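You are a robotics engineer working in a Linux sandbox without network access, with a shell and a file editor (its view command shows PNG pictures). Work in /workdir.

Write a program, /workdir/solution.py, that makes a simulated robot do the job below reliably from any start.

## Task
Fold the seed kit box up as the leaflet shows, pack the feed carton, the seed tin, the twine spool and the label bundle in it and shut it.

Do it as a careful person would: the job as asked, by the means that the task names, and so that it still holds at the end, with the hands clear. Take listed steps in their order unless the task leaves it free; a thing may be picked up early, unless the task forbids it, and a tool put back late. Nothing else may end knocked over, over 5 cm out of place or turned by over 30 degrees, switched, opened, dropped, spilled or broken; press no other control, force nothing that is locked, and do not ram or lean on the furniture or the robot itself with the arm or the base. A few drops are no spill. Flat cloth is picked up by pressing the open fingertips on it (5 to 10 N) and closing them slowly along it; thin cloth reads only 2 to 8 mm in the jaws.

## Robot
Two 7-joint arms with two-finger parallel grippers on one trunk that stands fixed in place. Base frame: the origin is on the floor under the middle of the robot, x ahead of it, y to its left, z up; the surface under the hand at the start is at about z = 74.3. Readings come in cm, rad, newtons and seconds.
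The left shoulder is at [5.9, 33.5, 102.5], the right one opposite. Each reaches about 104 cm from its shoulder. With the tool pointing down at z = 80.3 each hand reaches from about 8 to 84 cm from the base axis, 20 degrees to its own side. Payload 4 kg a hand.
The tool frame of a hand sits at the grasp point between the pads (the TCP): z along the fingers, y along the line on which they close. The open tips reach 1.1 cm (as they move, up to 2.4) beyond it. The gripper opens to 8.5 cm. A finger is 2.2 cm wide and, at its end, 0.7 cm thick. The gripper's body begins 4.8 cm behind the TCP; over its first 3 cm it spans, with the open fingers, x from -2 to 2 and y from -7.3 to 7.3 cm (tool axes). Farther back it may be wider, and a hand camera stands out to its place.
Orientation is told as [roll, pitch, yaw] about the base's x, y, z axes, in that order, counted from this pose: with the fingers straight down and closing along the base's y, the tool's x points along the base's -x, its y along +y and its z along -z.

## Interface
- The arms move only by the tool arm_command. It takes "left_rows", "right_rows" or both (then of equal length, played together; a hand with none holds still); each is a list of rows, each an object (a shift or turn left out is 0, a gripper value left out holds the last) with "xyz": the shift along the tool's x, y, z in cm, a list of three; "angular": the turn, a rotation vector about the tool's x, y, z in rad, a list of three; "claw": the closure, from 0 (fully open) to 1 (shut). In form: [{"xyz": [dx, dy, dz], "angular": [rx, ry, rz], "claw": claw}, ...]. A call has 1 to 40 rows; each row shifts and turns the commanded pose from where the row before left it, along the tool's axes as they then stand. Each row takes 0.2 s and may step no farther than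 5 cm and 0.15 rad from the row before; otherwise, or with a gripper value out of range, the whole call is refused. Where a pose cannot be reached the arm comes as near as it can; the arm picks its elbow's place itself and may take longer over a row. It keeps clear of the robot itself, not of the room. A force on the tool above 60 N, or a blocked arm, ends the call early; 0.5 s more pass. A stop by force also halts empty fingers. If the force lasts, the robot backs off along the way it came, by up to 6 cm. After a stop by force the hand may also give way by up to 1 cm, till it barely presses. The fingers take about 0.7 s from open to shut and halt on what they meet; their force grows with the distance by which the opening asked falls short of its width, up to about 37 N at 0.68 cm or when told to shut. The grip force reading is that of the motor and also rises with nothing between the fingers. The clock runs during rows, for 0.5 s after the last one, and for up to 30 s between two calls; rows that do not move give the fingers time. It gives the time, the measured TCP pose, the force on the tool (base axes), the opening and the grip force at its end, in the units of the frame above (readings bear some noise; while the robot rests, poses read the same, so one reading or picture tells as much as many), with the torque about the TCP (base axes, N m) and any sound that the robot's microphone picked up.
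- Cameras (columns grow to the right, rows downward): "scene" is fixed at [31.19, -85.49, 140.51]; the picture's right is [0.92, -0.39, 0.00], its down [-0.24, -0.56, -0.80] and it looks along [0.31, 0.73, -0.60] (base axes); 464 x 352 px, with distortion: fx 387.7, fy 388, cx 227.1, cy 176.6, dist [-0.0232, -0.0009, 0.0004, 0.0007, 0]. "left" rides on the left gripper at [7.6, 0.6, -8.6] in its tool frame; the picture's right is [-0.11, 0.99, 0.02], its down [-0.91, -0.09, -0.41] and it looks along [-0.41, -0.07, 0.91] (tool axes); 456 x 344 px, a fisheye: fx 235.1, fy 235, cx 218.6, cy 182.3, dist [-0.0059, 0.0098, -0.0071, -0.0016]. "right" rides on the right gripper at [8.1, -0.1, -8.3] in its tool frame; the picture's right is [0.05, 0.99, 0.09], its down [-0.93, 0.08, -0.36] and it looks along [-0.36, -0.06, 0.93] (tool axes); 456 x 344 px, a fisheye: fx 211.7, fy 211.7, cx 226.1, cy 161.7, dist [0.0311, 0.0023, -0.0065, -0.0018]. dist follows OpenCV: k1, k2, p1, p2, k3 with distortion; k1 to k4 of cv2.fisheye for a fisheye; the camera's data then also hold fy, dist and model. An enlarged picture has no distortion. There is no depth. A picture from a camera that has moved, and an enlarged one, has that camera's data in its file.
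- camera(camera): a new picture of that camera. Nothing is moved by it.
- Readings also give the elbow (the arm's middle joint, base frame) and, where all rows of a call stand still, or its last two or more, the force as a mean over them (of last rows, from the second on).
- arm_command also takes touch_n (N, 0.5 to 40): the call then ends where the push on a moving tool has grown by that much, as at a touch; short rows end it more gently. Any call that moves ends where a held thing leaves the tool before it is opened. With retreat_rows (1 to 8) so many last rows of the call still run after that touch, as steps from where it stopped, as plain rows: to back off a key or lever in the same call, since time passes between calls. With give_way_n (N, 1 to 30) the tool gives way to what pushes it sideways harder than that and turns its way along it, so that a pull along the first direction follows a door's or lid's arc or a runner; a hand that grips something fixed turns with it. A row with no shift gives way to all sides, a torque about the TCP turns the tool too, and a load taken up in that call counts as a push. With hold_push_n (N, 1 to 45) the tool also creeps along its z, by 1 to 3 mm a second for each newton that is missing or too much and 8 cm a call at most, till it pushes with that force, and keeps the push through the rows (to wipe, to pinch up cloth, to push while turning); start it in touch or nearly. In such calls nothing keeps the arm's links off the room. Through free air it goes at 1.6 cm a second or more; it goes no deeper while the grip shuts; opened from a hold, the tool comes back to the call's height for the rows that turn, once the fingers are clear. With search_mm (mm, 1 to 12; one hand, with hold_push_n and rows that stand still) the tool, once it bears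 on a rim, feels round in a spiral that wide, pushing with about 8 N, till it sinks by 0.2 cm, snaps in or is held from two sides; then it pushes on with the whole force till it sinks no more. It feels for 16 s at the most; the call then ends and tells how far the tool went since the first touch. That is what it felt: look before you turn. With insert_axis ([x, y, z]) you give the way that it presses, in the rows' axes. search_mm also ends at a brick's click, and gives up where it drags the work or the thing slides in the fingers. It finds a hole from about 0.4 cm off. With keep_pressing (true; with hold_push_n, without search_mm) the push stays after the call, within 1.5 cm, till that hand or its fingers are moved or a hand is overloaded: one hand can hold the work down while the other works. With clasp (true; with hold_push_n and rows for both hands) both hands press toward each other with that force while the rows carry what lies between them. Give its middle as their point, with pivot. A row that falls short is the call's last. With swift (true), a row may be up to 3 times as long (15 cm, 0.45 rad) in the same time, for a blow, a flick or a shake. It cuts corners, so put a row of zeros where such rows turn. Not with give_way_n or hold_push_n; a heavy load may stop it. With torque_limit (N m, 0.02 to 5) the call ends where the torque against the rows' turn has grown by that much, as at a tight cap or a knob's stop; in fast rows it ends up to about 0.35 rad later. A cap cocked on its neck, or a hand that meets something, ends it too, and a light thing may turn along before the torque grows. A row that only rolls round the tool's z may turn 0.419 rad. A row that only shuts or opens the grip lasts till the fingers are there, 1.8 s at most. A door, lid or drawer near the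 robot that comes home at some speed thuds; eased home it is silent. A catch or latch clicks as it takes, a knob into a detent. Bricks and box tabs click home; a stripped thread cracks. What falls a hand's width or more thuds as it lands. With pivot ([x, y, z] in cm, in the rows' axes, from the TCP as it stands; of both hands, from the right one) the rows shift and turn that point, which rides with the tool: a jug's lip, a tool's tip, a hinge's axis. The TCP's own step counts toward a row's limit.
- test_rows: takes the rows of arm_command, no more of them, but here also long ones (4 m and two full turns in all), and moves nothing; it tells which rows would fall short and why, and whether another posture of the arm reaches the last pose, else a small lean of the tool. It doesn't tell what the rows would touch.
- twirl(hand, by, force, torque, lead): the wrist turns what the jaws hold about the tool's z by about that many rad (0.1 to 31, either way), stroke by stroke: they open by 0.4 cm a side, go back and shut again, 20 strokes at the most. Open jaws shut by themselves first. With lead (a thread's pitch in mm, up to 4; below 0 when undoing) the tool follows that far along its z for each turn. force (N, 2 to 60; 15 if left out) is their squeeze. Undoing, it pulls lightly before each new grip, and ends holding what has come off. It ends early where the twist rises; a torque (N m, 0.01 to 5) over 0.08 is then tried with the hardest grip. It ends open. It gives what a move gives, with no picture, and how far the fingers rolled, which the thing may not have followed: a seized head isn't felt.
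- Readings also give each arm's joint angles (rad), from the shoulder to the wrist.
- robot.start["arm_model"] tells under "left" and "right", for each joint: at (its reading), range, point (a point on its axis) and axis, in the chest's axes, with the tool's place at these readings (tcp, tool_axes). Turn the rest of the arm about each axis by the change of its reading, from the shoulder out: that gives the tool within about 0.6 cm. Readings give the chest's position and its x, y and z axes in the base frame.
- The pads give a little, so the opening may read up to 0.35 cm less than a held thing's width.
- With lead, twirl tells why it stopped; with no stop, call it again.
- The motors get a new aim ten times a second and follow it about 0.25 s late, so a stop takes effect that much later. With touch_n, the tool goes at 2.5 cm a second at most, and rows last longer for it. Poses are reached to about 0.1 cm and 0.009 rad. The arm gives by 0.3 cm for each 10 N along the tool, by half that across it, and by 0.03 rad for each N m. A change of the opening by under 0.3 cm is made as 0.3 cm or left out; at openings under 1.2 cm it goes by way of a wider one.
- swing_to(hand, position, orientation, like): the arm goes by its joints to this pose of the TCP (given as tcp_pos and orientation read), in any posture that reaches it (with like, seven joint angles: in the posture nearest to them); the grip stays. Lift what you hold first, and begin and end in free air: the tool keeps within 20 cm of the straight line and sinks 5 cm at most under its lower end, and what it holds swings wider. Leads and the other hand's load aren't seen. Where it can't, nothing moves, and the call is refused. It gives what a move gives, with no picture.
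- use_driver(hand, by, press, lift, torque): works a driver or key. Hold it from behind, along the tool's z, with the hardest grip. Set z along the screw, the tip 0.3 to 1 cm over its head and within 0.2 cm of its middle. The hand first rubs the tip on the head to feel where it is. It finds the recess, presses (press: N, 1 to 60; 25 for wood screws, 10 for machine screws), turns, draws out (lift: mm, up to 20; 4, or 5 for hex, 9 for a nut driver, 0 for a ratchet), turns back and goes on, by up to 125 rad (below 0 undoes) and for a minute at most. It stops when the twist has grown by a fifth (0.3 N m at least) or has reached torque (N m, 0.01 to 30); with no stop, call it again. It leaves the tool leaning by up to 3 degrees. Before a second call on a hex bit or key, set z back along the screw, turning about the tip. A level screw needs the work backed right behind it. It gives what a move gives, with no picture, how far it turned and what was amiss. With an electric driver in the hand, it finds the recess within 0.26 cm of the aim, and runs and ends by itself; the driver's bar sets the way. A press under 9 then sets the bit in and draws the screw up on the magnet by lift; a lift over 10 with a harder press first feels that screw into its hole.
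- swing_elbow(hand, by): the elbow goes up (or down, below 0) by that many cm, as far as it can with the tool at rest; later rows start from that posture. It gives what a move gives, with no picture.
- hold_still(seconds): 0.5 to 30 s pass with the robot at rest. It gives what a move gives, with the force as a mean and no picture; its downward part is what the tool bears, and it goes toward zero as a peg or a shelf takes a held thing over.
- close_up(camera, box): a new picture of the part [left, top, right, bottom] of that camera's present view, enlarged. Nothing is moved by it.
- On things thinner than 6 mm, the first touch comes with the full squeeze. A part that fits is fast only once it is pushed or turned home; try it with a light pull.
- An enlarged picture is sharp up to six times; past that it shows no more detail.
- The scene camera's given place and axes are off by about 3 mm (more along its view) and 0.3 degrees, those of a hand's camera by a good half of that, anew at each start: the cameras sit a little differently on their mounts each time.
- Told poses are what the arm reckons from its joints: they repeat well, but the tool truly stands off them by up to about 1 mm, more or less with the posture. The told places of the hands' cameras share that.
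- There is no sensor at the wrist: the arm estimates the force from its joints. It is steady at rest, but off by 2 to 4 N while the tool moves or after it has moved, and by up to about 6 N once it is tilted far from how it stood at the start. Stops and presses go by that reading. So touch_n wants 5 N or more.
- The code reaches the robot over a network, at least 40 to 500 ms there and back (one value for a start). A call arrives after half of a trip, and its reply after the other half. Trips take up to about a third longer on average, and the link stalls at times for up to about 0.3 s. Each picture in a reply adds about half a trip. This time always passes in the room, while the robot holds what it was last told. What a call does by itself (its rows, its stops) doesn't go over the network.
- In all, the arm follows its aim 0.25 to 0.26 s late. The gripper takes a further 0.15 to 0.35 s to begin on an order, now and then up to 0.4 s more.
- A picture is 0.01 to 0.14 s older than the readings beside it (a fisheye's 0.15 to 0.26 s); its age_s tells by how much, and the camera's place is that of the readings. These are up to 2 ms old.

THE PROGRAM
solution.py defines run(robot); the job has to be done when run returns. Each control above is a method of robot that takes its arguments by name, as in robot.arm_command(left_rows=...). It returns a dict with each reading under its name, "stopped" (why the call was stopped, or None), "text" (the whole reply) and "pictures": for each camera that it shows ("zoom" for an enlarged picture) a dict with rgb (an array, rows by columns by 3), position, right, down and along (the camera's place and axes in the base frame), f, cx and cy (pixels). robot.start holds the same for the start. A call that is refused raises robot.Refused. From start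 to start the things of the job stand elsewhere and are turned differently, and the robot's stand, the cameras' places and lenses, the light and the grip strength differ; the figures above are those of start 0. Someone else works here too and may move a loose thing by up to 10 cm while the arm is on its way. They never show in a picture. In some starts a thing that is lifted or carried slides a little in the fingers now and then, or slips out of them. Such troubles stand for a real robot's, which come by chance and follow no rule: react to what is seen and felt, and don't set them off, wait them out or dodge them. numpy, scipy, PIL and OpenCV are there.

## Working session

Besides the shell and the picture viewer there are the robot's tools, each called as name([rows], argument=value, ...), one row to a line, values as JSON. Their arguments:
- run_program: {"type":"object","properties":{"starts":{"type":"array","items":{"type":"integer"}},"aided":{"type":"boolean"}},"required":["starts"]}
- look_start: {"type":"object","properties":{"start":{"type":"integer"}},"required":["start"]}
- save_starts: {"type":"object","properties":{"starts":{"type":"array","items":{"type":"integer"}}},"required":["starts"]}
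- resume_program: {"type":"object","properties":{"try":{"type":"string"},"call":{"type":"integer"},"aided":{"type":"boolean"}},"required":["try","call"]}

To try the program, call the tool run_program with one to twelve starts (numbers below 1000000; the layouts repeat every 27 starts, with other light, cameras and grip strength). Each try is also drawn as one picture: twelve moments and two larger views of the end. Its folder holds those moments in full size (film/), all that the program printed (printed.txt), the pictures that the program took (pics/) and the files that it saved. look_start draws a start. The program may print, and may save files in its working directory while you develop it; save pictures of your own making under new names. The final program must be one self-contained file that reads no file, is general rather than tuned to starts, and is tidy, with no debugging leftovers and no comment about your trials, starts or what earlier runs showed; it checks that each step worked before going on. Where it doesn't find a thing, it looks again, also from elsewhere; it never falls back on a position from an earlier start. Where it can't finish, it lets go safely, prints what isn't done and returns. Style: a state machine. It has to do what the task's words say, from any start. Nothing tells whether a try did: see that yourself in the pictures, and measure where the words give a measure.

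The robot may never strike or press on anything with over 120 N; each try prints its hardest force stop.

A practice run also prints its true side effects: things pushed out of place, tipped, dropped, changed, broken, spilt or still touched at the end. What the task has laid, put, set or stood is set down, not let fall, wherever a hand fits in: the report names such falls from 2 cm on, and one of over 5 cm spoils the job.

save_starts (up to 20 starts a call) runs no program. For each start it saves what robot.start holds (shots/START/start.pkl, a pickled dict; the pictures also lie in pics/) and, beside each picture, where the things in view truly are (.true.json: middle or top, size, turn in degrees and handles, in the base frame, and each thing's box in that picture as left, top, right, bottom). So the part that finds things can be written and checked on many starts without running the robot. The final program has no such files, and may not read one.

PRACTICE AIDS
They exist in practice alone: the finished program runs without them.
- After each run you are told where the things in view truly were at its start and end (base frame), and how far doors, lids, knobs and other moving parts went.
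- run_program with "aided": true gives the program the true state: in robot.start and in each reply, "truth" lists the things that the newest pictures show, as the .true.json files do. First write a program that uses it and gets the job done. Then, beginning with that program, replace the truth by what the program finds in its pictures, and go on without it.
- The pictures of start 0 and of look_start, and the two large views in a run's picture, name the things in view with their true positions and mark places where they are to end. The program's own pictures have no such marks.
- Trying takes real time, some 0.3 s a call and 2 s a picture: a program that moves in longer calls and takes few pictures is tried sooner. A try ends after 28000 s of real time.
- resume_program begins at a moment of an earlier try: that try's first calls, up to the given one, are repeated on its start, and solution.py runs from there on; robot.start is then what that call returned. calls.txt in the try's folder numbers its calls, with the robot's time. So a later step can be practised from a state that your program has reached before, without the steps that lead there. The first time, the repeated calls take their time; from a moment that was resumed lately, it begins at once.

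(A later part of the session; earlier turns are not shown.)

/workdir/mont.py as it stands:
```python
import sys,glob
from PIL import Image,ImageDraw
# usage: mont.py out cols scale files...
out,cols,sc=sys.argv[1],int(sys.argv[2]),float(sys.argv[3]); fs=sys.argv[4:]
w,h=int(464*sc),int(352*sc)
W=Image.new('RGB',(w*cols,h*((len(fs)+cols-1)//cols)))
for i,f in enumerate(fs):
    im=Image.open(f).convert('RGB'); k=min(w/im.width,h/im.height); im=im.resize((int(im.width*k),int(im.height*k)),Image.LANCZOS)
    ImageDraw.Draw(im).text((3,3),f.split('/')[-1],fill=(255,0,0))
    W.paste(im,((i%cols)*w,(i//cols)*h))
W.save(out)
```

View /workdir/v/m.png

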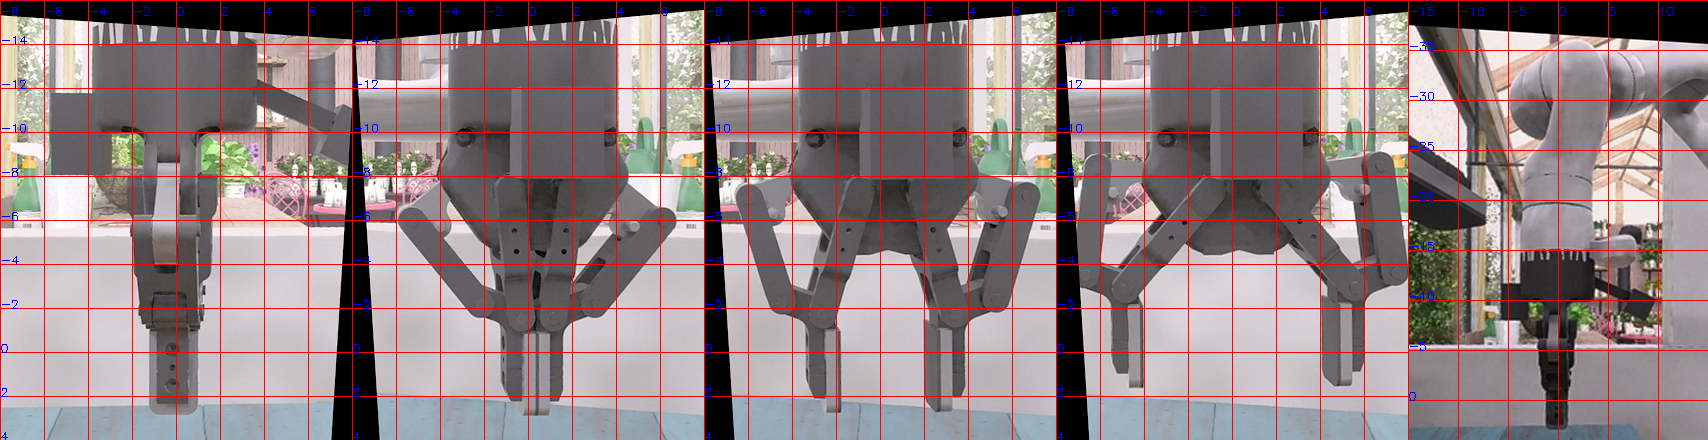

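```bash
cd /workdir
cat > core.py <<'E'
import numpy as np, cv2, pickle, time
from PIL import Image
from scipy.spatial.transform import Rotation as Rot
R0=np.diag([-1.,1.,-1.])
D=np.radians
def rpyR(o): return Rot.from_euler('xyz',o).as_matrix()@R0
def rot(ax,deg): return Rot.from_euler(ax,deg,degrees=True).as_matrix()
def project(p,X):
    d=np.asarray(X,float)-np.asarray(p['position'])
    x,y,z=d@np.asarray(p['right']),d@np.asarray(p['down']),d@np.asarray(p['along'])
    m=p.get('model'); fy=p.get('fy',p['f'])
    if m=='fisheye':
        r=np.hypot(x,y)+1e-9; t=np.arctan2(r,z); k=p['dist']
        td=t*(1+k[0]*t**2+k[1]*t**4+k[2]*t**6+k[3]*t**8); a,b=x/r*td,y/r*td
    else:
        z=np.maximum(z,1e-3); a,b=x/z,y/z
        if m=='radial':
            k1,k2,p1,p2,k3=p['dist']; r2=a*a+b*b; g=1+k1*r2+k2*r2**2+k3*r2**3
            a,b=a*g+2*p1*a*b+p2*(r2+2*a*a),b*g+p1*(r2+2*b*b)+2*p2*a*b
    return np.stack([p['f']*a+p['cx'],fy*b+p['cy']],-1)
TIP=2.4
AB={'left side':'Ls','right side':'Rs','left front ear':'Lfe','right front ear':'Rfe','left back ear':'Lbe','right back ear':'Rbe','front wall':'F','wall top':'T','inner wall':'I','back wall':'B','lid':'Lid','lid flap':'Flap','left lid wing':'Lw','right lid wing':'Rw'}
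class Bot:
    def __init__(s,robot):
        s.robot=robot; s.r=robot.start; s.cmd={}; s.ang={}; s.things={}; s.scene=None; s.n=0
        s.o=np.zeros(3); s.B=np.eye(3)
        s.sync(); s.note(s.r)
    def sync(s,hands=('left','right')):
        for h in hands: s.cmd[h]=(np.array(s.r[h+'_tcp_pos']),rpyR(s.r[h+'_orientation']))
    def note(s,r):
        s.ang={}
        for t in r.get('truth',[]):
            s.things[t['name']]=t
            if 'now' in t: s.ang[AB[t['name'][13:]]]=t['now']
    def true_frame(s,z=None):
        t=s.things['seed kit box']; c=np.array(t['centre']); a=t['yaw']-90
        for k in ('lid flap','lid'):
            q=s.things.get('seed kit box '+k)
            if q and AB[k] in s.ang:
                d=c-np.array(q['pivot'])
                if np.hypot(*d[:2])>12: a=np.degrees(np.arctan2(d[1],d[0])); break
        s.o=np.array([c[0],c[1],t['foot_top_z'][0] if z is None else z]); s.B=rot('z',a)
    def tip(s,h,cmd=False):
        p,R=s.cmd[h] if cmd else (np.array(s.r[h+'_tcp_pos']),rpyR(s.r[h+'_orientation']))
        return s.B.T@(p+TIP*R[:,2]-s.o)
    def ori(s,h): return s.B.T@s.cmd[h][1]
    def force(s,h): return s.B.T@np.array(s.r[h+'_contact_force'])
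    def log(s,tag):
        b=s.things.get('seed kit box'); f=lambda a,n=2:' '.join(f'{x:.{n}f}' for x in a)
        print(f"#{s.n} {tag}: L {f(s.tip('left'))} ({f(s.force('left'),0)}) R {f(s.tip('right'))} ({f(s.force('right'),0)})",
              '' if b is None else f"box {f(s.B.T@(np.array(b['centre'])-s.o),1)} y{b['yaw']:.0f} t{b['tilt']}",' '.join(f'{k}{s.ang[k]:.0f}' for k in AB.values() if k in s.ang and abs(s.ang[k])>.6),s.r.get('stopped') or '',*[l for l in s.r['text'].split('\n') if 'sound' in l or 'heard' in l])
    def go(s,left=None,right=None,step=3.0,turn=0.13,rest=0,**kw):
        """waypoints (tip position in box frame, orientation or None, claw or None); both lists equally long"""
        W={h:(w if isinstance(w,list) else [w]) for h,w in (('left',left),('right',right)) if w is not None}
        rows={h:[] for h in W}; cur={h:s.cmd[h] for h in W}
        for k in range(max(map(len,W.values()))):
            seg={}; n=1
            for h,w in W.items():
                q=tuple(w[min(k,len(w)-1)])+(None,None); p0,Ra=cur[h]
                Rb=Ra if q[1] is None else s.B@q[1]; t0=p0+TIP*Ra[:,2]; t1=t0 if q[0] is None else s.o+s.B@np.array(q[0],float)
                rv=Rot.from_matrix(Ra.T@Rb).as_rotvec(); seg[h]=(t0,t1,Ra,rv,q[2])
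                n=max(n,int(np.ceil(max(np.linalg.norm(t1-t0)/step,np.linalg.norm(rv)/turn))))
            for h,(t0,t1,Ra,rv,claw) in seg.items():
                for i in range(1,n+1):
                    R=Ra@Rot.from_rotvec(rv*i/n).as_matrix(); p=t0+(t1-t0)*i/n-TIP*R[:,2]
                    row={'xyz':(cur[h][1].T@(p-cur[h][0])).tolist(),'angular':(rv/n).tolist()}
                    if claw is not None: row['claw']=float(claw)
                    rows[h].append(row); cur[h]=(p,R)
        for h in W: rows[h]+=[{'xyz':[0,0,0]}]*rest
        N=len(rows[h])
        for i in range(0,N,40):
            s.r=s.robot.arm_command(**{h+'_rows':rows[h][i:i+40] for h in W},**kw); s.n+=1; s.note(s.r)
            if s.r['stopped']: s.sync(W); return False
        s.cmd.update(cur)
        if 'hold_push_n' in kw: s.sync(W)
        return True
    def wait(s,t): s.r=s.robot.hold_still(seconds=t); s.n+=1; s.note(s.r)
    def cam(s,c):
        r=s.robot.camera(camera=c); s.n+=1; s.note(r); return r['pictures'][c]
    def snap(s,at=(0,0,3),half=18):
        if s.scene is None: s.scene=s.robot.start['pictures'].get('scene') or s.cam('scene')
        X=s.o+s.B@np.array(at,float); q=project(s.scene,X); w=half*s.scene['f']/np.linalg.norm(X-s.scene['position'])
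        r=s.robot.close_up(camera='scene',box=[int(max(0,q[0]-w)),int(max(0,q[1]-.76*w)),int(min(463,q[0]+w)),int(min(351,q[1]+.76*w))]); s.n+=1; s.note(r)
def O(yaw=0,lu=0,lv=0):
    """tool down, camera side toward +v at yaw 0; the wrist leans toward +u by lu and toward +v by lv"""
    return rot('x',-lv)@rot('y',lu)@rot('z',yaw-90)@R0
E
cat > exp.py <<'E'
def run(robot):
    b=Bot(robot); b.true_frame()
    b.go(left=([4,17,8],O(0,20),1),right=([-5,0,8],O(0,-20),1)); b.log('above')
    b.go(right=([-5,0,1.5],));b.go(right=([-5,0,-1],),step=.2,touch_n=6); b.log('touch'); print(b.r['text'][:300])
    b.wait(.5);b.log('w')
    z=b.tip('right')[2]
    b.go(right=([-5,0,z-.4],),rest=2);b.log('press')
    b.go(right=([-5,0,z-.4],),rest=2);b.log('press again')
    b.go(right=([-5,0,z-.45],),rest=2);b.log('press again')
    b.go(left=([4,17,1.5],));b.go(left=([4,17,-1],),step=.2,touch_n=6); b.log('touch')
    z=b.tip('left')[2]
    for dz in (0,.1,.2,.3):
        b.go(left=([4,17,z+dz],),rest=2);b.log('up')
        if b.force('left')[2]<1.5: break
    z+=dz
    for v in (16.3,16.1,15.95,15.85):
        b.go(left=([4,v,z],),rest=2);b.log('in')
    b.snap((0,10,2),12)
    L=15.85-1.1-9.65
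    for a in (5,10,20,30,45):
        b.go(left=([4,9.65+1.1+L*np.cos(D(a)),z+L*np.sin(D(min(a,25)))],),step=.3,rest=2);b.log(a)
    b.snap((0,10,2),12)
    for v in (13,12,10.9):
        b.go(left=([4,v,3],),step=.5,rest=2);b.log(v)
    b.go(left=([4,15,3],),step=.5,rest=2);b.log('rel')
    b.snap((0,10,2),12)
    for v in (10,9,8,7):
        b.go(left=([4,v,3],),step=.5,rest=2);b.log(v)
        b.go(left=([4,15,3],),step=.5,rest=2);b.log('rel')
    b.wait(20);b.log('w')
    b.snap((0,10,2),12)
E
cat core.py exp.py > solution.py
```

```text
(no output)
```

run_program(starts=[17], aided=true)

```text
start 17: the program ran to its end; ended at 93 s after 36 calls; force stops 0; side effects: kit box is still touched; picture: runs/004_start17/film.png
truly, at the start (base frame, cm): seed kit box middle [60.4, 3.7, 74.1], turned 163.0 degrees; feed carton middle [70.6, 27.3, 75.0], turned 174.0 degrees; seed kit box inside top [60.4, 3.5, 74.3], turned 163.0 degrees; seed tin middle [48.3, 33.0, 75.0], turned 90.0 degrees; twine spool middle [72.2, -20.5, 74.9], turned 4.0 degrees; label bundle middle [47.0, -36.2, 74.8], turned 128.0 degrees; seed kit box lid flap middle [51.3, -25.9, 74.1], turned to 0.0 degrees (shut 90.0, open 0.0); seed kit box lid middle [54.2, -16.5, 74.1], turned to 0.0 degrees (shut 90.0, open 0.0); seed kit box right lid wing middle [43.4, -13.5, 74.1], turned to 0.0 degrees (shut 90.0, open 0.0); seed kit box right front ear middle [51.8, 17.6, 74.1], turned to -0.0 degrees (shut 90.0, open 0.0); seed kit box left lid wing middle [64.9, -20.1, 74.1], turned to 0.0 degrees (shut 90.0, open 0.0); seed kit box back wall middle [57.2, -6.7, 74.1], turned to -0.0 degrees (shut 90.0, open 0.0); seed kit box right side middle [48.6, 7.3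, 74.1], turned to 0.0 degrees (shut 90.0, open 0.0); seed kit box inner wall middle [65.3, 19.7, 74.1], turned to -0.0 degrees (shut 90.0, open 0.0); seed kit box wall top middle [64.5, 16.9, 74.1], turned to -0.0 degrees (shut 90.0, open 0.0); seed kit box front wall middle [63.6, 14.0, 74.1], turned to -0.0 degrees (shut 90.0, open 0.0)
truly, at the end (base frame, cm): seed kit box middle [60.6, 3.7, 74.1], turned 162.0 degrees; feed carton middle [70.6, 27.3, 75.0], turned 174.0 degrees; seed kit box inside top [60.6, 3.5, 74.3], turned 162.0 degrees; seed tin middle [48.3, 33.0, 75.0], turned 90.0 degrees; twine spool middle [72.2, -20.5, 74.9], turned 4.0 degrees; label bundle middle [47.0, -36.2, 74.8], turned 128.0 degrees; seed kit box back wall middle [57.3, -6.7, 74.1], turned to 0.0 degrees (shut 90.0, open 0.0); seed kit box right side middle [48.9, 7.4, 74.1], turned to 0.7 degrees (shut 90.0, open 0.0); seed kit box right front ear middle [52.2, 17.7, 74.1], turned to -0.0 degrees (shut 90.0, open 0.0); seed kit box right back ear middle [45.6, -2.8, 74.1], turned to -0.0 degrees (shut 90.0, open 0.0); seed kit box left back ear middle [69.0, -10.3, 74.1], turned to 0.0 degrees (shut 90.0, open 0.0); seed kit box left side middle [72.3, -0.1, 74.1], turned to 0.0 degrees (shut 90.0, open 0.0); seed kit box lid middle [54.1, -16.5, 74.1], turned to -0.0 degrees (shut 90.0, open 0.0); seed kit box front wall middle [63.9, 14.0, 74.1], turned to -0.0 degrees (shut 90.0, open 0.0); seed kit box wall top middle [64.8, 16.8, 74.1], turned to -0.0 degrees (shut 90.0, open 0.0); seed kit box right lid wing middle [43.3, -13.3, 74.1], turned to 0.0 degrees (shut 90.0, open 0.0)
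truly, parts that move: seed kit box lid flap turns from 90 (shut) to 0 (open) degrees: 0 at the start, 0 to 0 on the way, 0 at the end; seed kit box lid turns from 90 (shut) to 0 (open) degrees: 0 at the start, 0 to 0 on the way, -0 at the end; seed kit box right lid wing turns from 90 (shut) to 0 (open) degrees: 0 at the start, 0 to 0 on the way, 0 at the end; seed kit box right front ear turns from 90 (shut) to 0 (open) degrees: -0 at the start, -0 to -0 on the way, -0 at the end; seed kit box left lid wing turns from 90 (shut) to 0 (open) degrees: 0 at the start, 0 to 0 on the way, 0 at the end; seed kit box back wall turns from 90 (shut) to 0 (open) degrees: -0 at the start, -0 to -0 on the way, 0 at the end; seed kit box right side turns from 90 (shut) to 0 (open) degrees: 0 at the start, 0 to 0.7 on the way, 0.7 at the end; seed kit box inner wall turns from 90 (shut) to 0 (open) degrees: -0 at the start, -0 to -0 on the way, 0 at the end
 0.0 0.0 0.1 y163 t0  
#7 press again: L 3.93 17.06 8.02 (1 0 1) R -5.01 -0.06 0.30 (-3 1 7) box 0.0 0.0 0.1 y163 t0  
#9 touch: L 3.93 17.15 0.08 (2 0 1) R -5.00 -0.07 0.38 (-1 -0 2) box 0.0 0.0 0.1 y163 t0  stopped in row 9 (left hand): the force on the tool changed by as much as was asked; the commanded pose now lies on the row's line, as far along as the tool got
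#10 up: L 4.05 16.94 0.07 (2 1 0) R -5.00 -0.06 0.38 (-1 -0 2) box 0.0 0.0 0.1 y163 t0  
#11 in: L 3.98 16.23 0.10 (1 0 1) R -5.00 -0.06 0.38 (-1 -0 2) box 0.0 0.0 0.1 y163 t0  
#12 in: L 4.01 16.05 0.08 (2 -0 1) R -5.00 -0.06 0.38 (-1 -0 2) box 0.0 0.0 0.1 y163 t0  
#13 in: L 4.03 15.90 0.08 (2 1 1) R -5.01 -0.10 0.38 (-2 -1 1) box 0.0 -0.1 0.1 y163 t0  
#14 in: L 4.02 15.82 0.09 (2 1 1) R -5.00 -0.09 0.38 (-2 -1 2) box 0.1 -0.2 0.1 y162 t0  
#16 5: L 4.00 15.73 0.54 (1 -0 0) R -5.00 -0.08 0.38 (-1 -1 2) box 0.1 -0.2 0.1 y162 t0 Rs1 
#17 10: L 4.00 15.66 1.01 (2 0 0) R -5.00 -0.08 0.38 (-1 -1 2) box 0.1 -0.2 0.1 y162 t0 Rs1 
#18 20: L 4.03 15.44 1.81 (0 -1 1) R -5.00 -0.08 0.38 (-1 -1 2) box 0.1 -0.2 0.1 y162 t0 Rs1 
#19 30: L 4.03 15.12 2.25 (0 -0 0) R -5.00 -0.08 0.38 (-1 -1 2) box 0.1 -0.2 0.1 y162 t0 Rs1 
#20 45: L 4.01 14.26 2.24 (0 0 1) R -5.00 -0.08 0.38 (-1 -1 2) box 0.1 -0.2 0.1 y162 t0 Rs1 
#22 13: L 4.06 12.88 3.01 (1 -1 0) R -5.00 -0.08 0.38 (-1 -1 2) box 0.1 -0.2 0.1 y162 t0 Rs1 
#23 12: L 4.05 11.89 2.94 (-0 1 0) R -5.00 -0.08 0.38 (-2 -1 2) box 0.1 -0.2 0.1 y162 t0 Rs1 
#24 10.9: L 4.01 10.79 2.95 (1 1 1) R -5.00 -0.08 0.38 (-1 -1 2) box 0.1 -0.2 0.1 y162 t0 Rs1 
#25 rel: L 4.01 14.94 2.97 (1 1 2) R -5.00 -0.08 0.38 (-1 -1 2) box 0.1 -0.2 0.1 y162 t0 Rs1 
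#27 10: L 3.99 9.97 2.99 (1 -0 2) R -5.00 -0.08 0.38 (-1 -1 2) box 0.1 -0.2 0.1 y162 t0 Rs1 
#28 rel: L 4.06 14.93 2.99 (2 1 1) R -5.00 -0.08 0.38 (-2 -1 2) box 0.1 -0.2 0.1 y162 t0 Rs1 
#29 9: L 4.01 8.96 2.95 (1 0 0) R -5.00 -0.07 0.38 (-1 -1 2) box 0.1 -0.2 0.1 y162 t0 Rs1 
#30 rel: L 4.01 14.94 2.97 (1 0 2) R -5.00 -0.07 0.38 (-1 -1 2) box 0.1 -0.2 0.1 y162 t0 Rs1 
#31 8: L 4.03 7.95 2.94 (1 0 1) R -5.00 -0.07 0.38 (-1 -1 2) box 0.1 -0.2 0.1 y162 t0 Rs1 
#32 rel: L 4.03 14.91 2.94 (0 0 1) R -5.00 -0.08 0.38 (-2 -1 2) box 0.1 -0.2 0.1 y162 t0 Rs1 
#33 7: L 4.00 6.96 2.91 (1 1 1) R -5.00 -0.07 0.38 (-1 -1 2) box 0.1 -0.2 0.1 y162 t0 Rs1 
#34 rel: L 4.02 14.91 2.98 (-0 -1 0) R -5.00 -0.07 0.38 (-2 -1 2) box 0.1 -0.2 0.1 y162 t0 Rs1 
#35 w: L 4.02 14.91 2.97 (-0 -1 0) R -5.00 -0.06 0.38 (-2 -1 2) box 0.1 -0.2 0.1 y162 t0 Rs1
```

```bash
cd /workdir; head -c 1500 runs/004_start17/printed.txt; python3 mont.py v/m.png 2 1 $(ls runs/004*/pics/*zoom.png | head -2)
```

```text
#1 above: L 3.94 17.03 8.01 (1 0 1) R -4.99 -0.01 7.94 (-0 -1 -1) box 0.0 0.0 0.1 y163 t0  
#3 touch: L 3.93 17.04 8.01 (1 1 1) R -5.01 -0.04 0.35 (-2 -0 1) box 0.0 0.0 0.1 y163 t0  stopped in row 9 (right hand): the force on the tool changed by as much as was asked; the commanded pose now lies on the row's line, as far along as the tool got
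time_s: 7.0
left_tcp_pos: [45.5, 13.22, 84.27]
left_orientation: [-0.348, 0.003, -0.297]
left_contact_force: [-0.2, 1.1, 1.3]
left_torque: [0.03, -0.14, 0.12]
left_grip_width: 0.0
left_grasp_force: 30.7
left_joint angles: [-0.346, 0.806, -0.909, 1.826, 0.382, 0.757, 2.782]
left_elbow: [34.0, 43.89, 
#4 w: L 3.93 17.04 8.01 (1 1 1) R -5.01 -0.04 0.35 (-2 -0 1) box 0.0 0.0 0.1 y163 t0  
#5 press: L 3.93 17.06 8.02 (1 0 1) R -5.02 -0.06 0.30 (-3 1 7) box 0.0 0.0 0.1 y163 t0  
#6 press again: L 3.93 17.05 8.02 (1 0 1) R -5.01 -0.05 0.30 (-3 1 7) box 0.0 0.0 0.1 y163 t0  
#7 press again: L 3.93 17.06 8.02 (1 0 1) R -5.01 -0.06 0.30 (-3 1 7) box 0.0 0.0 0.1 y163 t0  
#9 touch: L 3.93 17.15 0.08 (2 0 1) R -5.00 -0.07 0.38 (-1 -0 2) box 0.0 0.0 0.1 y163 t0  stopped in row 9 (left hand): the force on the tool changed by as much as was asked; the commanded pose now lies on the row's line, as far along as the tool got
#10 up: L 4.05 16.94 0.07 (2 1 0) R -5.00 -0.06 0.38 (-1 -0 2) box 0.0 0.0 0.1 y163 t0  
#11 in: L 3.98 16.23 0.10 (1 0 1) R -5.00 -0.06 0.38 (-1 -0 2) box 0.0 0.0 0.1 y163 t0  
#12 in: L 4.01 16.05 0.08 (2 -0 1) R -5.00 -0.06 0.38 (-1
```

View /workdir/v/m.png

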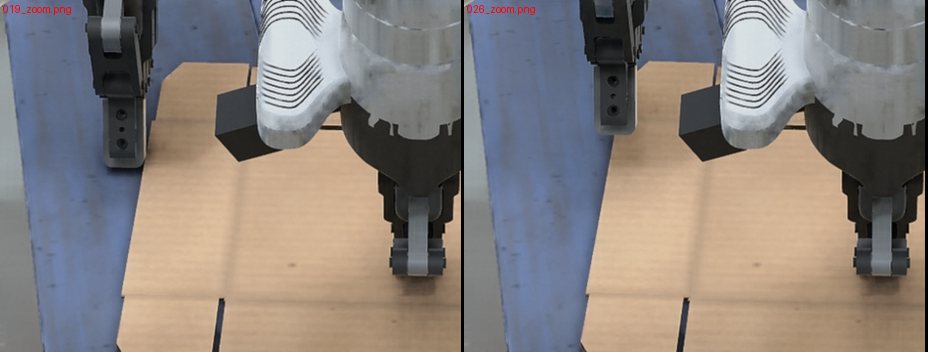

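```bash
cd /workdir
sed -i "s/s.r.get('stopped') or ''/(s.r.get('stopped') or '')[:110]/; s/if s.r\['stopped'\]: s.sync(W); return False/if s.r['stopped']: s.sync(); return False/" core.py
cat > exp.py <<'E'
def run(robot):
    b=Bot(robot); b.true_frame()
    b.go(left=([4,17,8],O(0,20),1),right=([-5,0,8],O(0,-20),1))
    b.go(left=([4,17,.1],),right=([-5,0,.5],),step=1.5)
    b.go(right=([-5,0,-.8],),step=.3,rest=2);b.log('press')
    z=.1
    for v in (16.1,15.95,15.85,15.75):
        b.go(left=([4,v,z],),rest=2);b.log('in')
    L=15.75-1.1-9.65
    for a in (5,10,20,30,45):
        b.go(left=([4,9.65+1.1+L*np.cos(D(a)),z+L*np.sin(D(min(a,25)))],),step=.3,rest=2);b.log(a)
    b.snap((0,10,2),12)
    if b.ang['Rs']<10: return
    for v in (13,12,10.9):
        b.go(left=([4,v,3],),step=.5,rest=2);b.log(v)
    b.go(left=([4,15,3],),step=.5,rest=2);b.log('rel')
    b.snap((0,10,2),12)
    for v in (10,9,8):
        b.go(left=([4,v,3],),step=.5,rest=2);b.log(v)
        b.go(left=([4,15,3],),step=.5,rest=2);b.log('rel')
    b.wait(20);b.log('w')
    b.snap((0,10,2),12)
E
cat core.py exp.py > solution.py
```

```text
(no output)
```

run_program(starts=[17], aided=true)

```text
start 17: the program ran to its end; ended at 21 s after 13 calls; force stops 0; side effects: kit box is still touched; picture: runs/005_start17/film.png
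truly, at the start (base frame, cm): seed kit box middle [60.4, 3.7, 74.1], turned 163.0 degrees; feed carton middle [70.6, 27.3, 75.0], turned 174.0 degrees; seed kit box inside top [60.4, 3.5, 74.3], turned 163.0 degrees; seed tin middle [48.3, 33.0, 75.0], turned 90.0 degrees; twine spool middle [72.2, -20.5, 74.9], turned 4.0 degrees; label bundle middle [47.0, -36.2, 74.8], turned 128.0 degrees; seed kit box lid flap middle [51.3, -25.9, 74.1], turned to 0.0 degrees (shut 90.0, open 0.0); seed kit box lid middle [54.2, -16.5, 74.1], turned to 0.0 degrees (shut 90.0, open 0.0); seed kit box right lid wing middle [43.4, -13.5, 74.1], turned to 0.0 degrees (shut 90.0, open 0.0); seed kit box right front ear middle [51.8, 17.6, 74.1], turned to -0.0 degrees (shut 90.0, open 0.0); seed kit box left lid wing middle [64.9, -20.1, 74.1], turned to 0.0 degrees (shut 90.0, open 0.0); seed kit box back wall middle [57.2, -6.7, 74.1], turned to -0.0 degrees (shut 90.0, open 0.0); seed kit box right side middle [48.6, 7.3, 74.1], turned to 0.0 degrees (shut 90.0, open 0.0); seed kit box inner wall middle [65.3, 19.7, 74.1], turned to -0.0 degrees (shut 90.0, open 0.0); seed kit box wall top middle [64.5, 16.9, 74.1], turned to -0.0 degrees (shut 90.0, open 0.0); seed kit box front wall middle [63.6, 14.0, 74.1], turned to -0.0 degrees (shut 90.0, open 0.0)
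truly, at the end (base frame, cm): seed kit box middle [60.6, 3.8, 74.1], turned 163.0 degrees; feed carton middle [70.6, 27.3, 75.0], turned 174.0 degrees; seed kit box inside top [60.5, 3.6, 74.3], turned 163.0 degrees; seed tin middle [48.3, 33.0, 75.0], turned 90.0 degrees; twine spool middle [72.2, -20.5, 74.9], turned 4.0 degrees; label bundle middle [47.0, -36.2, 74.8], turned 128.0 degrees; seed kit box back wall middle [57.4, -6.5, 74.1], turned to 0.0 degrees (shut 90.0, open 0.0); seed kit box right side middle [48.8, 7.4, 74.1], turned to 0.8 degrees (shut 90.0, open 0.0); seed kit box right front ear middle [52.0, 17.7, 74.1], turned to 0.0 degrees (shut 90.0, open 0.0); seed kit box left back ear middle [69.2, -10.1, 74.1], turned to 0.0 degrees (shut 90.0, open 0.0); seed kit box right back ear middle [45.7, -2.8, 74.1], turned to 0.0 degrees (shut 90.0, open 0.0); seed kit box left side middle [72.4, 0.2, 74.1], turned to 0.0 degrees (shut 90.0, open 0.0); seed kit box lid middle [54.4, -16.4, 74.1], turned to -0.0 degrees (shut 90.0, open 0.0); seed kit box front wall middle [63.8, 14.2, 74.1], turned to -0.0 degrees (shut 90.0, open 0.0); seed kit box wall top middle [64.7, 17.0, 74.1], turned to 0.0 degrees (shut 90.0, open 0.0); seed kit box left lid wing middle [65.0, -20.0, 74.1], turned to 0.0 degrees (shut 90.0, open 0.0)
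truly, parts that move: seed kit box lid flap turns from 90 (shut) to 0 (open) degrees: 0 at the start, 0 to 0 on the way, 0 at the end; seed kit box lid turns from 90 (shut) to 0 (open) degrees: 0 at the start, 0 to 0 on the way, -0 at the end; seed kit box right lid wing turns from 90 (shut) to 0 (open) degrees: 0 at the start, 0 to 0 on the way, 0 at the end; seed kit box right front ear turns from 90 (shut) to 0 (open) degrees: -0 at the start, -0 to -0 on the way, 0 at the end; seed kit box left lid wing turns from 90 (shut) to 0 (open) degrees: 0 at the start, 0 to 0 on the way, 0 at the end; seed kit box back wall turns from 90 (shut) to 0 (open) degrees: -0 at the start, -0 to -0 on the way, 0 at the end; seed kit box right side turns from 90 (shut) to 0 (open) degrees: 0 at the start, 0 to 1.6 on the way, 0.8 at the end; seed kit box inner wall turns from 90 (shut) to 0 (open) degrees: -0 at the start, -0 to -0 on the way, -0 at the end
#3 press: L 3.97 17.08 0.11 (2 -0 2) R -4.96 -0.13 0.29 (-7 4 17) box 0.0 -0.1 0.1 y163 t0  
#4 in: L 3.95 16.15 0.15 (2 -1 1) R -4.95 -0.14 0.29 (-7 4 17) box 0.1 -0.1 0.1 y163 t0  
#5 in: L 3.93 15.98 0.09 (1 -1 1) R -4.94 -0.15 0.29 (-6 4 17) box 0.1 -0.1 0.1 y163 t0  
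#6 in: L 3.94 15.94 0.12 (1 0 1) R -4.93 -0.15 0.29 (-6 4 17) box 0.1 -0.1 0.1 y163 t0  
#7 in: L 3.94 15.94 0.13 (2 2 1) R -4.92 -0.18 0.29 (-6 3 17) box 0.1 -0.1 0.1 y163 t0  
#8 5: L 3.89 15.86 0.45 (2 1 -1) R -4.92 -0.18 0.30 (-6 3 17) box 0.2 -0.2 0.1 y163 t0 Rs2 
#9 10: L 3.94 15.69 0.97 (1 -1 -0) R -4.91 -0.18 0.30 (-5 3 16) box 0.2 -0.2 0.1 y163 t0 Rs1 
#10 20: L 3.93 15.49 1.81 (1 -0 1) R -4.90 -0.19 0.30 (-5 3 16) box 0.2 -0.2 0.1 y163 t0 Rs1 
#11 30: L 3.88 15.06 2.19 (0 1 2) R -4.89 -0.20 0.31 (-5 3 16) box 0.2 -0.2 0.1 y163 t0 Rs1 
#12 45: L 3.91 14.34 2.22 (0 0 1) R -4.89 -0.20 0.31 (-5 3 16) box 0.2 -0.2 0.1 y163 t0 Rs1
```

```bash
cd /workdir; cat > exp.py <<'E'
def run(robot):
    b=Bot(robot); b.true_frame()
    b.go(left=([3,17,8],O(0,20),1),right=([-1,0,8],O(0,-20),1))
    b.go(left=([3,17,.1],),right=([-1,0,.5],),step=1.5)
    b.go(right=([-1.3,0.2,-1.2],),step=.3,rest=2);b.log('press')
    z=.1
    for push in (.6,.9,1.2):
        b.go(left=[([3,17,3],),([3,17,z],)],step=1)
        b.go(left=([3,16.07-push,z],),step=.4,rest=2);b.log('in')
        L=16.07-push-1.1-9.65
        for a in (4,8,14,20,30):
            b.go(left=([3,9.65+1.1+L*np.cos(D(a)),z+L*np.sin(D(min(a,25)))],),step=.3,rest=2);b.log(a)
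            if a>10 and b.ang['Rs']<3: break
        if b.ang['Rs']>10: break
    b.snap((0,10,2),12)
    if b.ang['Rs']<10: return
    for v in (14,12,10.9):
        b.go(left=([3,v,2.2],),step=.5,rest=2);b.log(v)
    b.go(left=([3,15,3],),step=.5,rest=2);b.log('rel')
    b.snap((0,10,2),12)
    for v in (10,9,8):
        b.go(left=([3,v,3],),step=.5,rest=2);b.log(v)
        b.go(left=([3,15,3],),step=.5,rest=2);b.log('rel')
    b.wait(20);b.log('w')
    b.snap((0,10,2),12)
E
cat core.py exp.py > solution.py
```

```text
(no output)
```

run_program(starts=[17], aided=true)

```text
start 17: the program ran to its end; ended at 37 s after 21 calls; force stops 0; side effects: kit box is still touched; picture: runs/006_start17/film.png
truly, at the start (base frame, cm): seed kit box middle [60.4, 3.7, 74.1], turned 163.0 degrees; feed carton middle [70.6, 27.3, 75.0], turned 174.0 degrees; seed kit box inside top [60.4, 3.5, 74.3], turned 163.0 degrees; seed tin middle [48.3, 33.0, 75.0], turned 90.0 degrees; twine spool middle [72.2, -20.5, 74.9], turned 4.0 degrees; label bundle middle [47.0, -36.2, 74.8], turned 128.0 degrees; seed kit box lid flap middle [51.3, -25.9, 74.1], turned to 0.0 degrees (shut 90.0, open 0.0); seed kit box lid middle [54.2, -16.5, 74.1], turned to 0.0 degrees (shut 90.0, open 0.0); seed kit box right lid wing middle [43.4, -13.5, 74.1], turned to 0.0 degrees (shut 90.0, open 0.0); seed kit box right front ear middle [51.8, 17.6, 74.1], turned to -0.0 degrees (shut 90.0, open 0.0); seed kit box left lid wing middle [64.9, -20.1, 74.1], turned to 0.0 degrees (shut 90.0, open 0.0); seed kit box back wall middle [57.2, -6.7, 74.1], turned to -0.0 degrees (shut 90.0, open 0.0); seed kit box right side middle [48.6, 7.3, 74.1], turned to 0.0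 degrees (shut 90.0, open 0.0); seed kit box inner wall middle [65.3, 19.7, 74.1], turned to -0.0 degrees (shut 90.0, open 0.0); seed kit box wall top middle [64.5, 16.9, 74.1], turned to -0.0 degrees (shut 90.0, open 0.0); seed kit box front wall middle [63.6, 14.0, 74.1], turned to -0.0 degrees (shut 90.0, open 0.0)
truly, at the end (base frame, cm): seed kit box middle [61.0, 3.6, 74.1], turned 162.0 degrees; feed carton middle [70.6, 27.3, 75.0], turned 174.0 degrees; seed kit box inside top [60.9, 3.4, 74.3], turned 162.0 degrees; seed tin middle [48.3, 33.0, 75.0], turned 90.0 degrees; twine spool middle [72.2, -20.5, 74.9], turned 4.0 degrees; label bundle middle [47.0, -36.2, 74.8], turned 128.0 degrees; seed kit box right side middle [49.2, 7.4, 74.1], turned to 0.0 degrees (shut 90.0, open 0.0); seed kit box right front ear middle [52.5, 17.6, 74.1], turned to 0.0 degrees (shut 90.0, open 0.0); seed kit box back wall middle [57.7, -6.7, 74.1], turned to 0.0 degrees (shut 90.0, open 0.0); seed kit box left side middle [72.7, -0.2, 74.1], turned to 0.0 degrees (shut 90.0, open 0.0); seed kit box front wall middle [64.3, 13.9, 74.1], turned to 0.0 degrees (shut 90.0, open 0.0); seed kit box right back ear middle [46.0, -2.9, 74.1], turned to 0.0 degrees (shut 90.0, open 0.0); seed kit box left back ear middle [69.4, -10.4, 74.1], turned to 0.0 degrees (shut 90.0, open 0.0); seed kit box wall top middle [65.2, 16.7, 74.1], turned to -0.0 degrees (shut 90.0, open 0.0); seed kit box left front ear middle [76.0, 10.1, 74.1], turned to 0.0 degrees (shut 90.0, open 0.0); seed kit box inner wall middle [66.1, 19.5, 74.1], turned to -0.0 degrees (shut 90.0, open 0.0)
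truly, parts that move: seed kit box lid flap turns from 90 (shut) to 0 (open) degrees: 0 at the start, 0 to 0 on the way, 0 at the end; seed kit box lid turns from 90 (shut) to 0 (open) degrees: 0 at the start, 0 to 0 on the way, 0 at the end; seed kit box right lid wing turns from 90 (shut) to 0 (open) degrees: 0 at the start, 0 to 0 on the way, 0 at the end; seed kit box right front ear turns from 90 (shut) to 0 (open) degrees: -0 at the start, -0 to -0 on the way, 0 at the end; seed kit box left lid wing turns from 90 (shut) to 0 (open) degrees: 0 at the start, 0 to 0 on the way, 0 at the end; seed kit box back wall turns from 90 (shut) to 0 (open) degrees: -0 at the start, -0 to -0 on the way, 0 at the end; seed kit box right side turns from 90 (shut) to 0 (open) degrees: 0 at the start, 0 to 11.9 on the way, 0 at the end; seed kit box inner wall turns from 90 (shut) to 0 (open) degrees: -0 at the start, -0 to -0 on the way, -0 at the end
#3 press: L 2.88 17.09 0.10 (2 0 2) R -1.07 -0.07 0.27 (-7 2 21) box 0.0 0.0 0.1 y163 t0  
#5 in: L 2.92 15.95 0.10 (2 6 1) R -1.05 -0.14 0.27 (-6 2 20) box 0.0 -0.1 0.1 y163 t0  
#6 4: L 2.93 15.90 0.27 (1 5 -1) R -1.05 -0.16 0.27 (-6 2 20) box 0.0 -0.1 0.1 y163 t0 Rs2 
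#7 8: L 2.89 15.86 0.63 (2 5 -1) R -1.04 -0.17 0.27 (-6 2 20) box 0.0 -0.1 0.1 y163 t0 Rs3 
#8 14: L 2.88 15.37 1.23 (1 -0 0) R -1.04 -0.18 0.27 (-5 2 20) box 0.0 -0.1 0.1 y163 t0  
#10 in: L 2.95 15.79 0.09 (3 8 4) R -1.02 -0.29 0.29 (-5 2 20) box 0.1 -0.3 0.1 y163 t0  
#11 4: L 2.91 15.74 0.24 (5 8 0) R -1.01 -0.31 0.29 (-5 2 20) box 0.1 -0.3 0.1 y163 t0 Rs2 
#12 8: L 2.85 15.62 0.58 (2 7 -1) R -1.02 -0.34 0.28 (-4 1 20) box 0.0 -0.4 0.1 y163 t0 Rs3 
#13 14: L 2.89 15.03 1.14 (1 -1 0) R -1.02 -0.34 0.28 (-4 1 21) box 0.0 -0.4 0.1 y163 t0  
#15 in: L 2.87 15.61 0.10 (2 10 4) R -1.02 -0.39 0.28 (-4 0 20) box 0.0 -0.4 0.1 y162 t0  
#16 4: L 2.91 15.51 0.14 (2 8 0) R -1.02 -0.48 0.27 (-4 -0 20) box 0.1 -0.5 0.1 y162 t0  
#17 8: L 2.92 15.48 0.43 (2 8 -1) R -1.02 -0.49 0.27 (-4 -0 20) box 0.1 -0.5 0.1 y162 t0 Rs3 
#18 14: L 2.93 15.42 0.79 (1 7 -2) R -1.02 -0.50 0.27 (-4 -1 19) box 0.1 -0.5 0.1 y162 t0 Rs8 
#19 20: L 2.90 15.32 1.24 (2 8 -2) R -1.01 -0.52 0.27 (-4 -1 19) box 0.1 -0.5 0.1 y162 t0 Rs12 
#20 30: L 2.86 14.41 1.78 (1 -0 -0) R -1.01 -0.50 0.27 (-3 -1 18) box 0.1 -0.6 0.1 y162 t0
```

```bash
cd /workdir; cat > exp.py <<'E'
def run(robot):
    b=Bot(robot); b.true_frame()
    b.go(left=([3,17,8],O(0,0),1),right=([-1,0,8],O(0,-30),1))
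    b.go(right=([-1,0,.5],),step=1.5)
    b.go(right=([-1.0,0.0,-1.2],),step=.3,rest=2);b.log('press')
    z=.02
    for push,l0,l1,tv,A in ((.9,20,20,0,14),(.9,0,0,0,14),(.9,0,30,0,14),(.9,0,30,15,14),(.9,-10,25,10,14),(.9,0,30,15,30)):
        b.go(left=[([3,17.5,3],O(0,l0)),([3,17,z],)],step=1)
        b.true_frame()
        b.go(left=([3,16.07-push,z],),step=.4,rest=0);b.log(f'in {push,l0,l1,tv}')
        L=16.07-push-1.1-9.65
        b.go(left=[([3,9.65+1.1+L*np.cos(D(a)),z+5.3*np.sin(D(a))-1.1*np.sin(D(tv*min(1,a/14)**2))],O(0,l0+(l1-l0)*min(1,a/14),tv*min(1,a/14)**2)) for a in np.arange(2,A+1,2)],step=.5);b.log('up')
        b.wait(3);b.log('w')
    b.snap((0,13,2),8)
    if b.ang['Rs']<10: return
    for v in (14,13,12,11,10,9,8):
        b.go(left=([3,v,2.6],O(0,30,15)),step=.5,rest=2);b.log(v)
        b.go(left=([3,v+4,1],),step=1,rest=2);b.log('rel')
    b.wait(20);b.log('w')
    b.snap((0,10,2),12)
E
cat core.py exp.py > solution.py
```

```text
(no output)
```

run_program(starts=[17], aided=true)

```text
start 17: the program ran to its end; ended at 129 s after 44 calls; force stops 0; side effects: kit box is still touched; kit box right side is still touched; picture: runs/007_start17/film.png
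truly, at the start (base frame, cm): seed kit box middle [60.4, 3.7, 74.1], turned 163.0 degrees; feed carton middle [70.6, 27.3, 75.0], turned 174.0 degrees; seed kit box inside top [60.4, 3.5, 74.3], turned 163.0 degrees; seed tin middle [48.3, 33.0, 75.0], turned 90.0 degrees; twine spool middle [72.2, -20.5, 74.9], turned 4.0 degrees; label bundle middle [47.0, -36.2, 74.8], turned 128.0 degrees; seed kit box lid flap middle [51.3, -25.9, 74.1], turned to 0.0 degrees (shut 90.0, open 0.0); seed kit box lid middle [54.2, -16.5, 74.1], turned to 0.0 degrees (shut 90.0, open 0.0); seed kit box right lid wing middle [43.4, -13.5, 74.1], turned to 0.0 degrees (shut 90.0, open 0.0); seed kit box right front ear middle [51.8, 17.6, 74.1], turned to -0.0 degrees (shut 90.0, open 0.0); seed kit box left lid wing middle [64.9, -20.1, 74.1], turned to 0.0 degrees (shut 90.0, open 0.0); seed kit box back wall middle [57.2, -6.7, 74.1], turned to -0.0 degrees (shut 90.0, open 0.0); seed kit box right side middle [48.6, 7.3, 74.1], turned to 0.0 degrees (shut 90.0, open 0.0); seed kit box inner wall middle [65.3, 19.7, 74.1], turned to -0.0 degrees (shut 90.0, open 0.0); seed kit box wall top middle [64.5, 16.9, 74.1], turned to -0.0 degrees (shut 90.0, open 0.0); seed kit box front wall middle [63.6, 14.0, 74.1], turned to -0.0 degrees (shut 90.0, open 0.0)
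truly, at the end (base frame, cm): seed kit box middle [61.9, 3.5, 74.1], turned 159.0 degrees; feed carton middle [70.6, 27.3, 75.0], turned 174.0 degrees; seed kit box inside top [61.8, 3.3, 74.3], turned 159.0 degrees; seed tin middle [48.3, 33.0, 75.0], turned 90.0 degrees; twine spool middle [72.2, -20.5, 74.9], turned 4.0 degrees; label bundle middle [47.0, -36.2, 74.8], turned 128.0 degrees; seed kit box right side middle [50.4, 7.8, 74.4], turned to 5.9 degrees (shut 90.0, open 0.0); seed kit box right front ear middle [54.2, 17.9, 74.4], turned to 0.0 degrees (shut 90.0, open 0.0); seed kit box back wall middle [58.0, -6.7, 74.1], turned to 0.0 degrees (shut 90.0, open 0.0); seed kit box left side middle [73.4, -0.9, 74.1], turned to 0.0 degrees (shut 90.0, open 0.0); seed kit box front wall middle [65.7, 13.6, 74.1], turned to 0.1 degrees (shut 90.0, open 0.0); seed kit box right back ear middle [46.6, -2.2, 74.4], turned to 0.1 degrees (shut 90.0, open 0.0); seed kit box left back ear middle [69.6, -11.0, 74.1], turned to 0.1 degrees (shut 90.0, open 0.0); seed kit box wall top middle [66.8, 16.4, 74.1], turned to -0.0 degrees (shut 90.0, open 0.0); seed kit box inner wall middle [67.8, 19.1, 74.1], turned to -0.0 degrees (shut 90.0, open 0.0); seed kit box left front ear middle [77.2, 9.2, 74.1], turned to 0.0 degrees (shut 90.0, open 0.0)
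truly, parts that move: seed kit box lid flap turns from 90 (shut) to 0 (open) degrees: 0 at the start, 0 to 0 on the way, 0 at the end; seed kit box lid turns from 90 (shut) to 0 (open) degrees: 0 at the start, 0 to 0 on the way, -0 at the end; seed kit box right lid wing turns from 90 (shut) to 0 (open) degrees: 0 at the start, 0 to 0 on the way, 0 at the end; seed kit box right front ear turns from 90 (shut) to 0 (open) degrees: -0 at the start, -0 to -0 on the way, 0 at the end; seed kit box left lid wing turns from 90 (shut) to 0 (open) degrees: 0 at the start, 0 to 0 on the way, 0 at the end; seed kit box back wall turns from 90 (shut) to 0 (open) degrees: -0 at the start, -0 to -0 on the way, 0 at the end; seed kit box right side turns from 90 (shut) to 0 (open) degrees: 0 at the start, 0 to 26.1 on the way, 5.9 at the end; seed kit box inner wall turns from 90 (shut) to 0 (open) degrees: -0 at the start, -0 to -0 on the way, -0 at the end
0  
#14 up: L 3.00 15.08 1.38 (1 -0 1) R -0.98 -0.07 0.32 (-4 1 18) box -0.0 -0.2 0.1 y162 t0 Rs1 
#15 w: L 3.00 15.10 1.37 (1 -0 1) R -0.98 -0.07 0.32 (-4 1 18) box -0.0 -0.2 0.1 y162 t0 Rs1 
#17 in (0.9, 0, 30, 15): L 3.00 15.97 0.03 (2 12 5) R -0.94 0.12 0.34 (-4 -1 18) box 0.0 -0.1 0.1 y161 t0  
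#18 up: L 3.04 15.65 0.81 (1 8 0) R -0.91 0.02 0.32 (-5 -3 18) box 0.1 -0.2 0.1 y161 t0 Rs9 
#19 w: L 3.05 15.63 0.82 (1 8 0) R -0.91 0.01 0.32 (-5 -3 18) box 0.1 -0.2 0.1 y161 t0 Rs9 
#21 in (0.9, -10, 25, 10): L 3.05 15.88 0.01 (-0 10 5) R -0.98 0.14 0.32 (-5 -4 17) box -0.1 -0.1 0.1 y161 t0  
#22 up: L 3.05 15.12 1.15 (1 -0 0) R -0.96 0.13 0.32 (-5 -4 18) box -0.0 -0.2 0.1 y160 t0  
#23 w: L 3.09 15.15 1.12 (1 -0 0) R -0.96 0.14 0.32 (-4 -4 17) box -0.0 -0.2 0.1 y160 t0  
#25 in (0.9, 0, 30, 15): L 3.08 15.94 -0.04 (2 12 2) R -0.96 0.32 0.33 (-4 -4 16) box 0.0 -0.1 0.1 y160 t0  
#26 up: L 3.04 15.28 2.25 (2 11 -0) R -0.96 0.29 0.32 (-4 -5 16) box 0.0 -0.1 0.1 y160 t0 Rs26 
#27 w: L 3.04 15.25 2.29 (2 11 0) R -0.96 0.29 0.32 (-3 -5 16) box 0.0 -0.1 0.1 y160 t0 Rs26 
#29 14: L 3.05 14.04 2.62 (1 1 0) R -0.99 0.23 0.34 (-3 -4 17) box 0.0 -0.3 0.1 y159 t0 Rs10 
#30 rel: L 3.07 18.04 1.09 (1 0 0) R -0.98 0.24 0.34 (-3 -4 17) box 0.0 -0.3 0.1 y159 t0 Rs10 
#31 13: L 3.09 13.01 2.67 (1 -0 0) R -0.98 0.26 0.34 (-3 -4 17) box 0.0 -0.3 0.1 y159 t0 Rs10 
#32 rel: L 3.05 17.05 1.06 (2 0 0) R -0.98 0.27 0.34 (-3 -4 17) box 0.0 -0.3 0.1 y159 t0 Rs10 
#33 12: L 3.11 12.01 2.58 (-0 1 0) R -0.97 0.28 0.34 (-2 -4 17) box 0.0 -0.3 0.1 y159 t0 Rs10 
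#34 rel: L 3.13 16.07 1.09 (-0 1 -1) R -0.96 0.29 0.34 (-3 -3 17) box 0.0 -0.3 0.1 y159 t0 Rs10 
#35 11: L 3.09 11.03 2.60 (0 0 0) R -0.97 0.30 0.34 (-2 -3 17) box -0.0 -0.2 0.1 y159 t0 Rs10 
#36 rel: L 3.11 15.00 1.05 (-0 -0 -0) R -0.97 0.32 0.33 (-3 -3 17) box -0.0 -0.2 0.1 y159 t0 Rs8 
#37 10: L 3.15 9.99 2.64 (0 1 1) R -0.97 0.33 0.33 (-3 -3 17) box -0.0 -0.2 0.1 y159 t0 Rs8 
#38 rel: L 3.11 14.00 1.01 (0 0 1) R -0.96 0.33 0.33 (-2 -3 17) box -0.0 -0.2 0.1 y159 t0 Rs5 
#39 9: L 3.13 9.00 2.57 (-0 1 1) R -0.96 0.34 0.33 (-2 -3 17) box -0.0 -0.2 0.1 y159 t0 Rs8 
#40 rel: L 3.15 12.99 1.06 (1 0 2) R -0.95 0.34 0.33 (-3 -3 17) box -0.0 -0.2 0.1 y159 t0 Rs4 
#41 8: L 3.18 7.97 2.59 (0 1 1) R -0.96 0.35 0.33 (-3 -3 17) box -0.0 -0.2 0.1 y159 t0 Rs8 
#42 rel: L 3.10 11.98 1.07 (1 -0 1) R -0.95 0.37 0.33 (-2 -3 17) box -0.0 -0.2 0.1 y159 t0 Rs6 
#43 w: L 3.11 11.98 1.07 (1 0 0) R -0.93 0.40 0.33 (-2 -3 17) box 0.1 -0.2 0.1 y159 t0 Rs6
```

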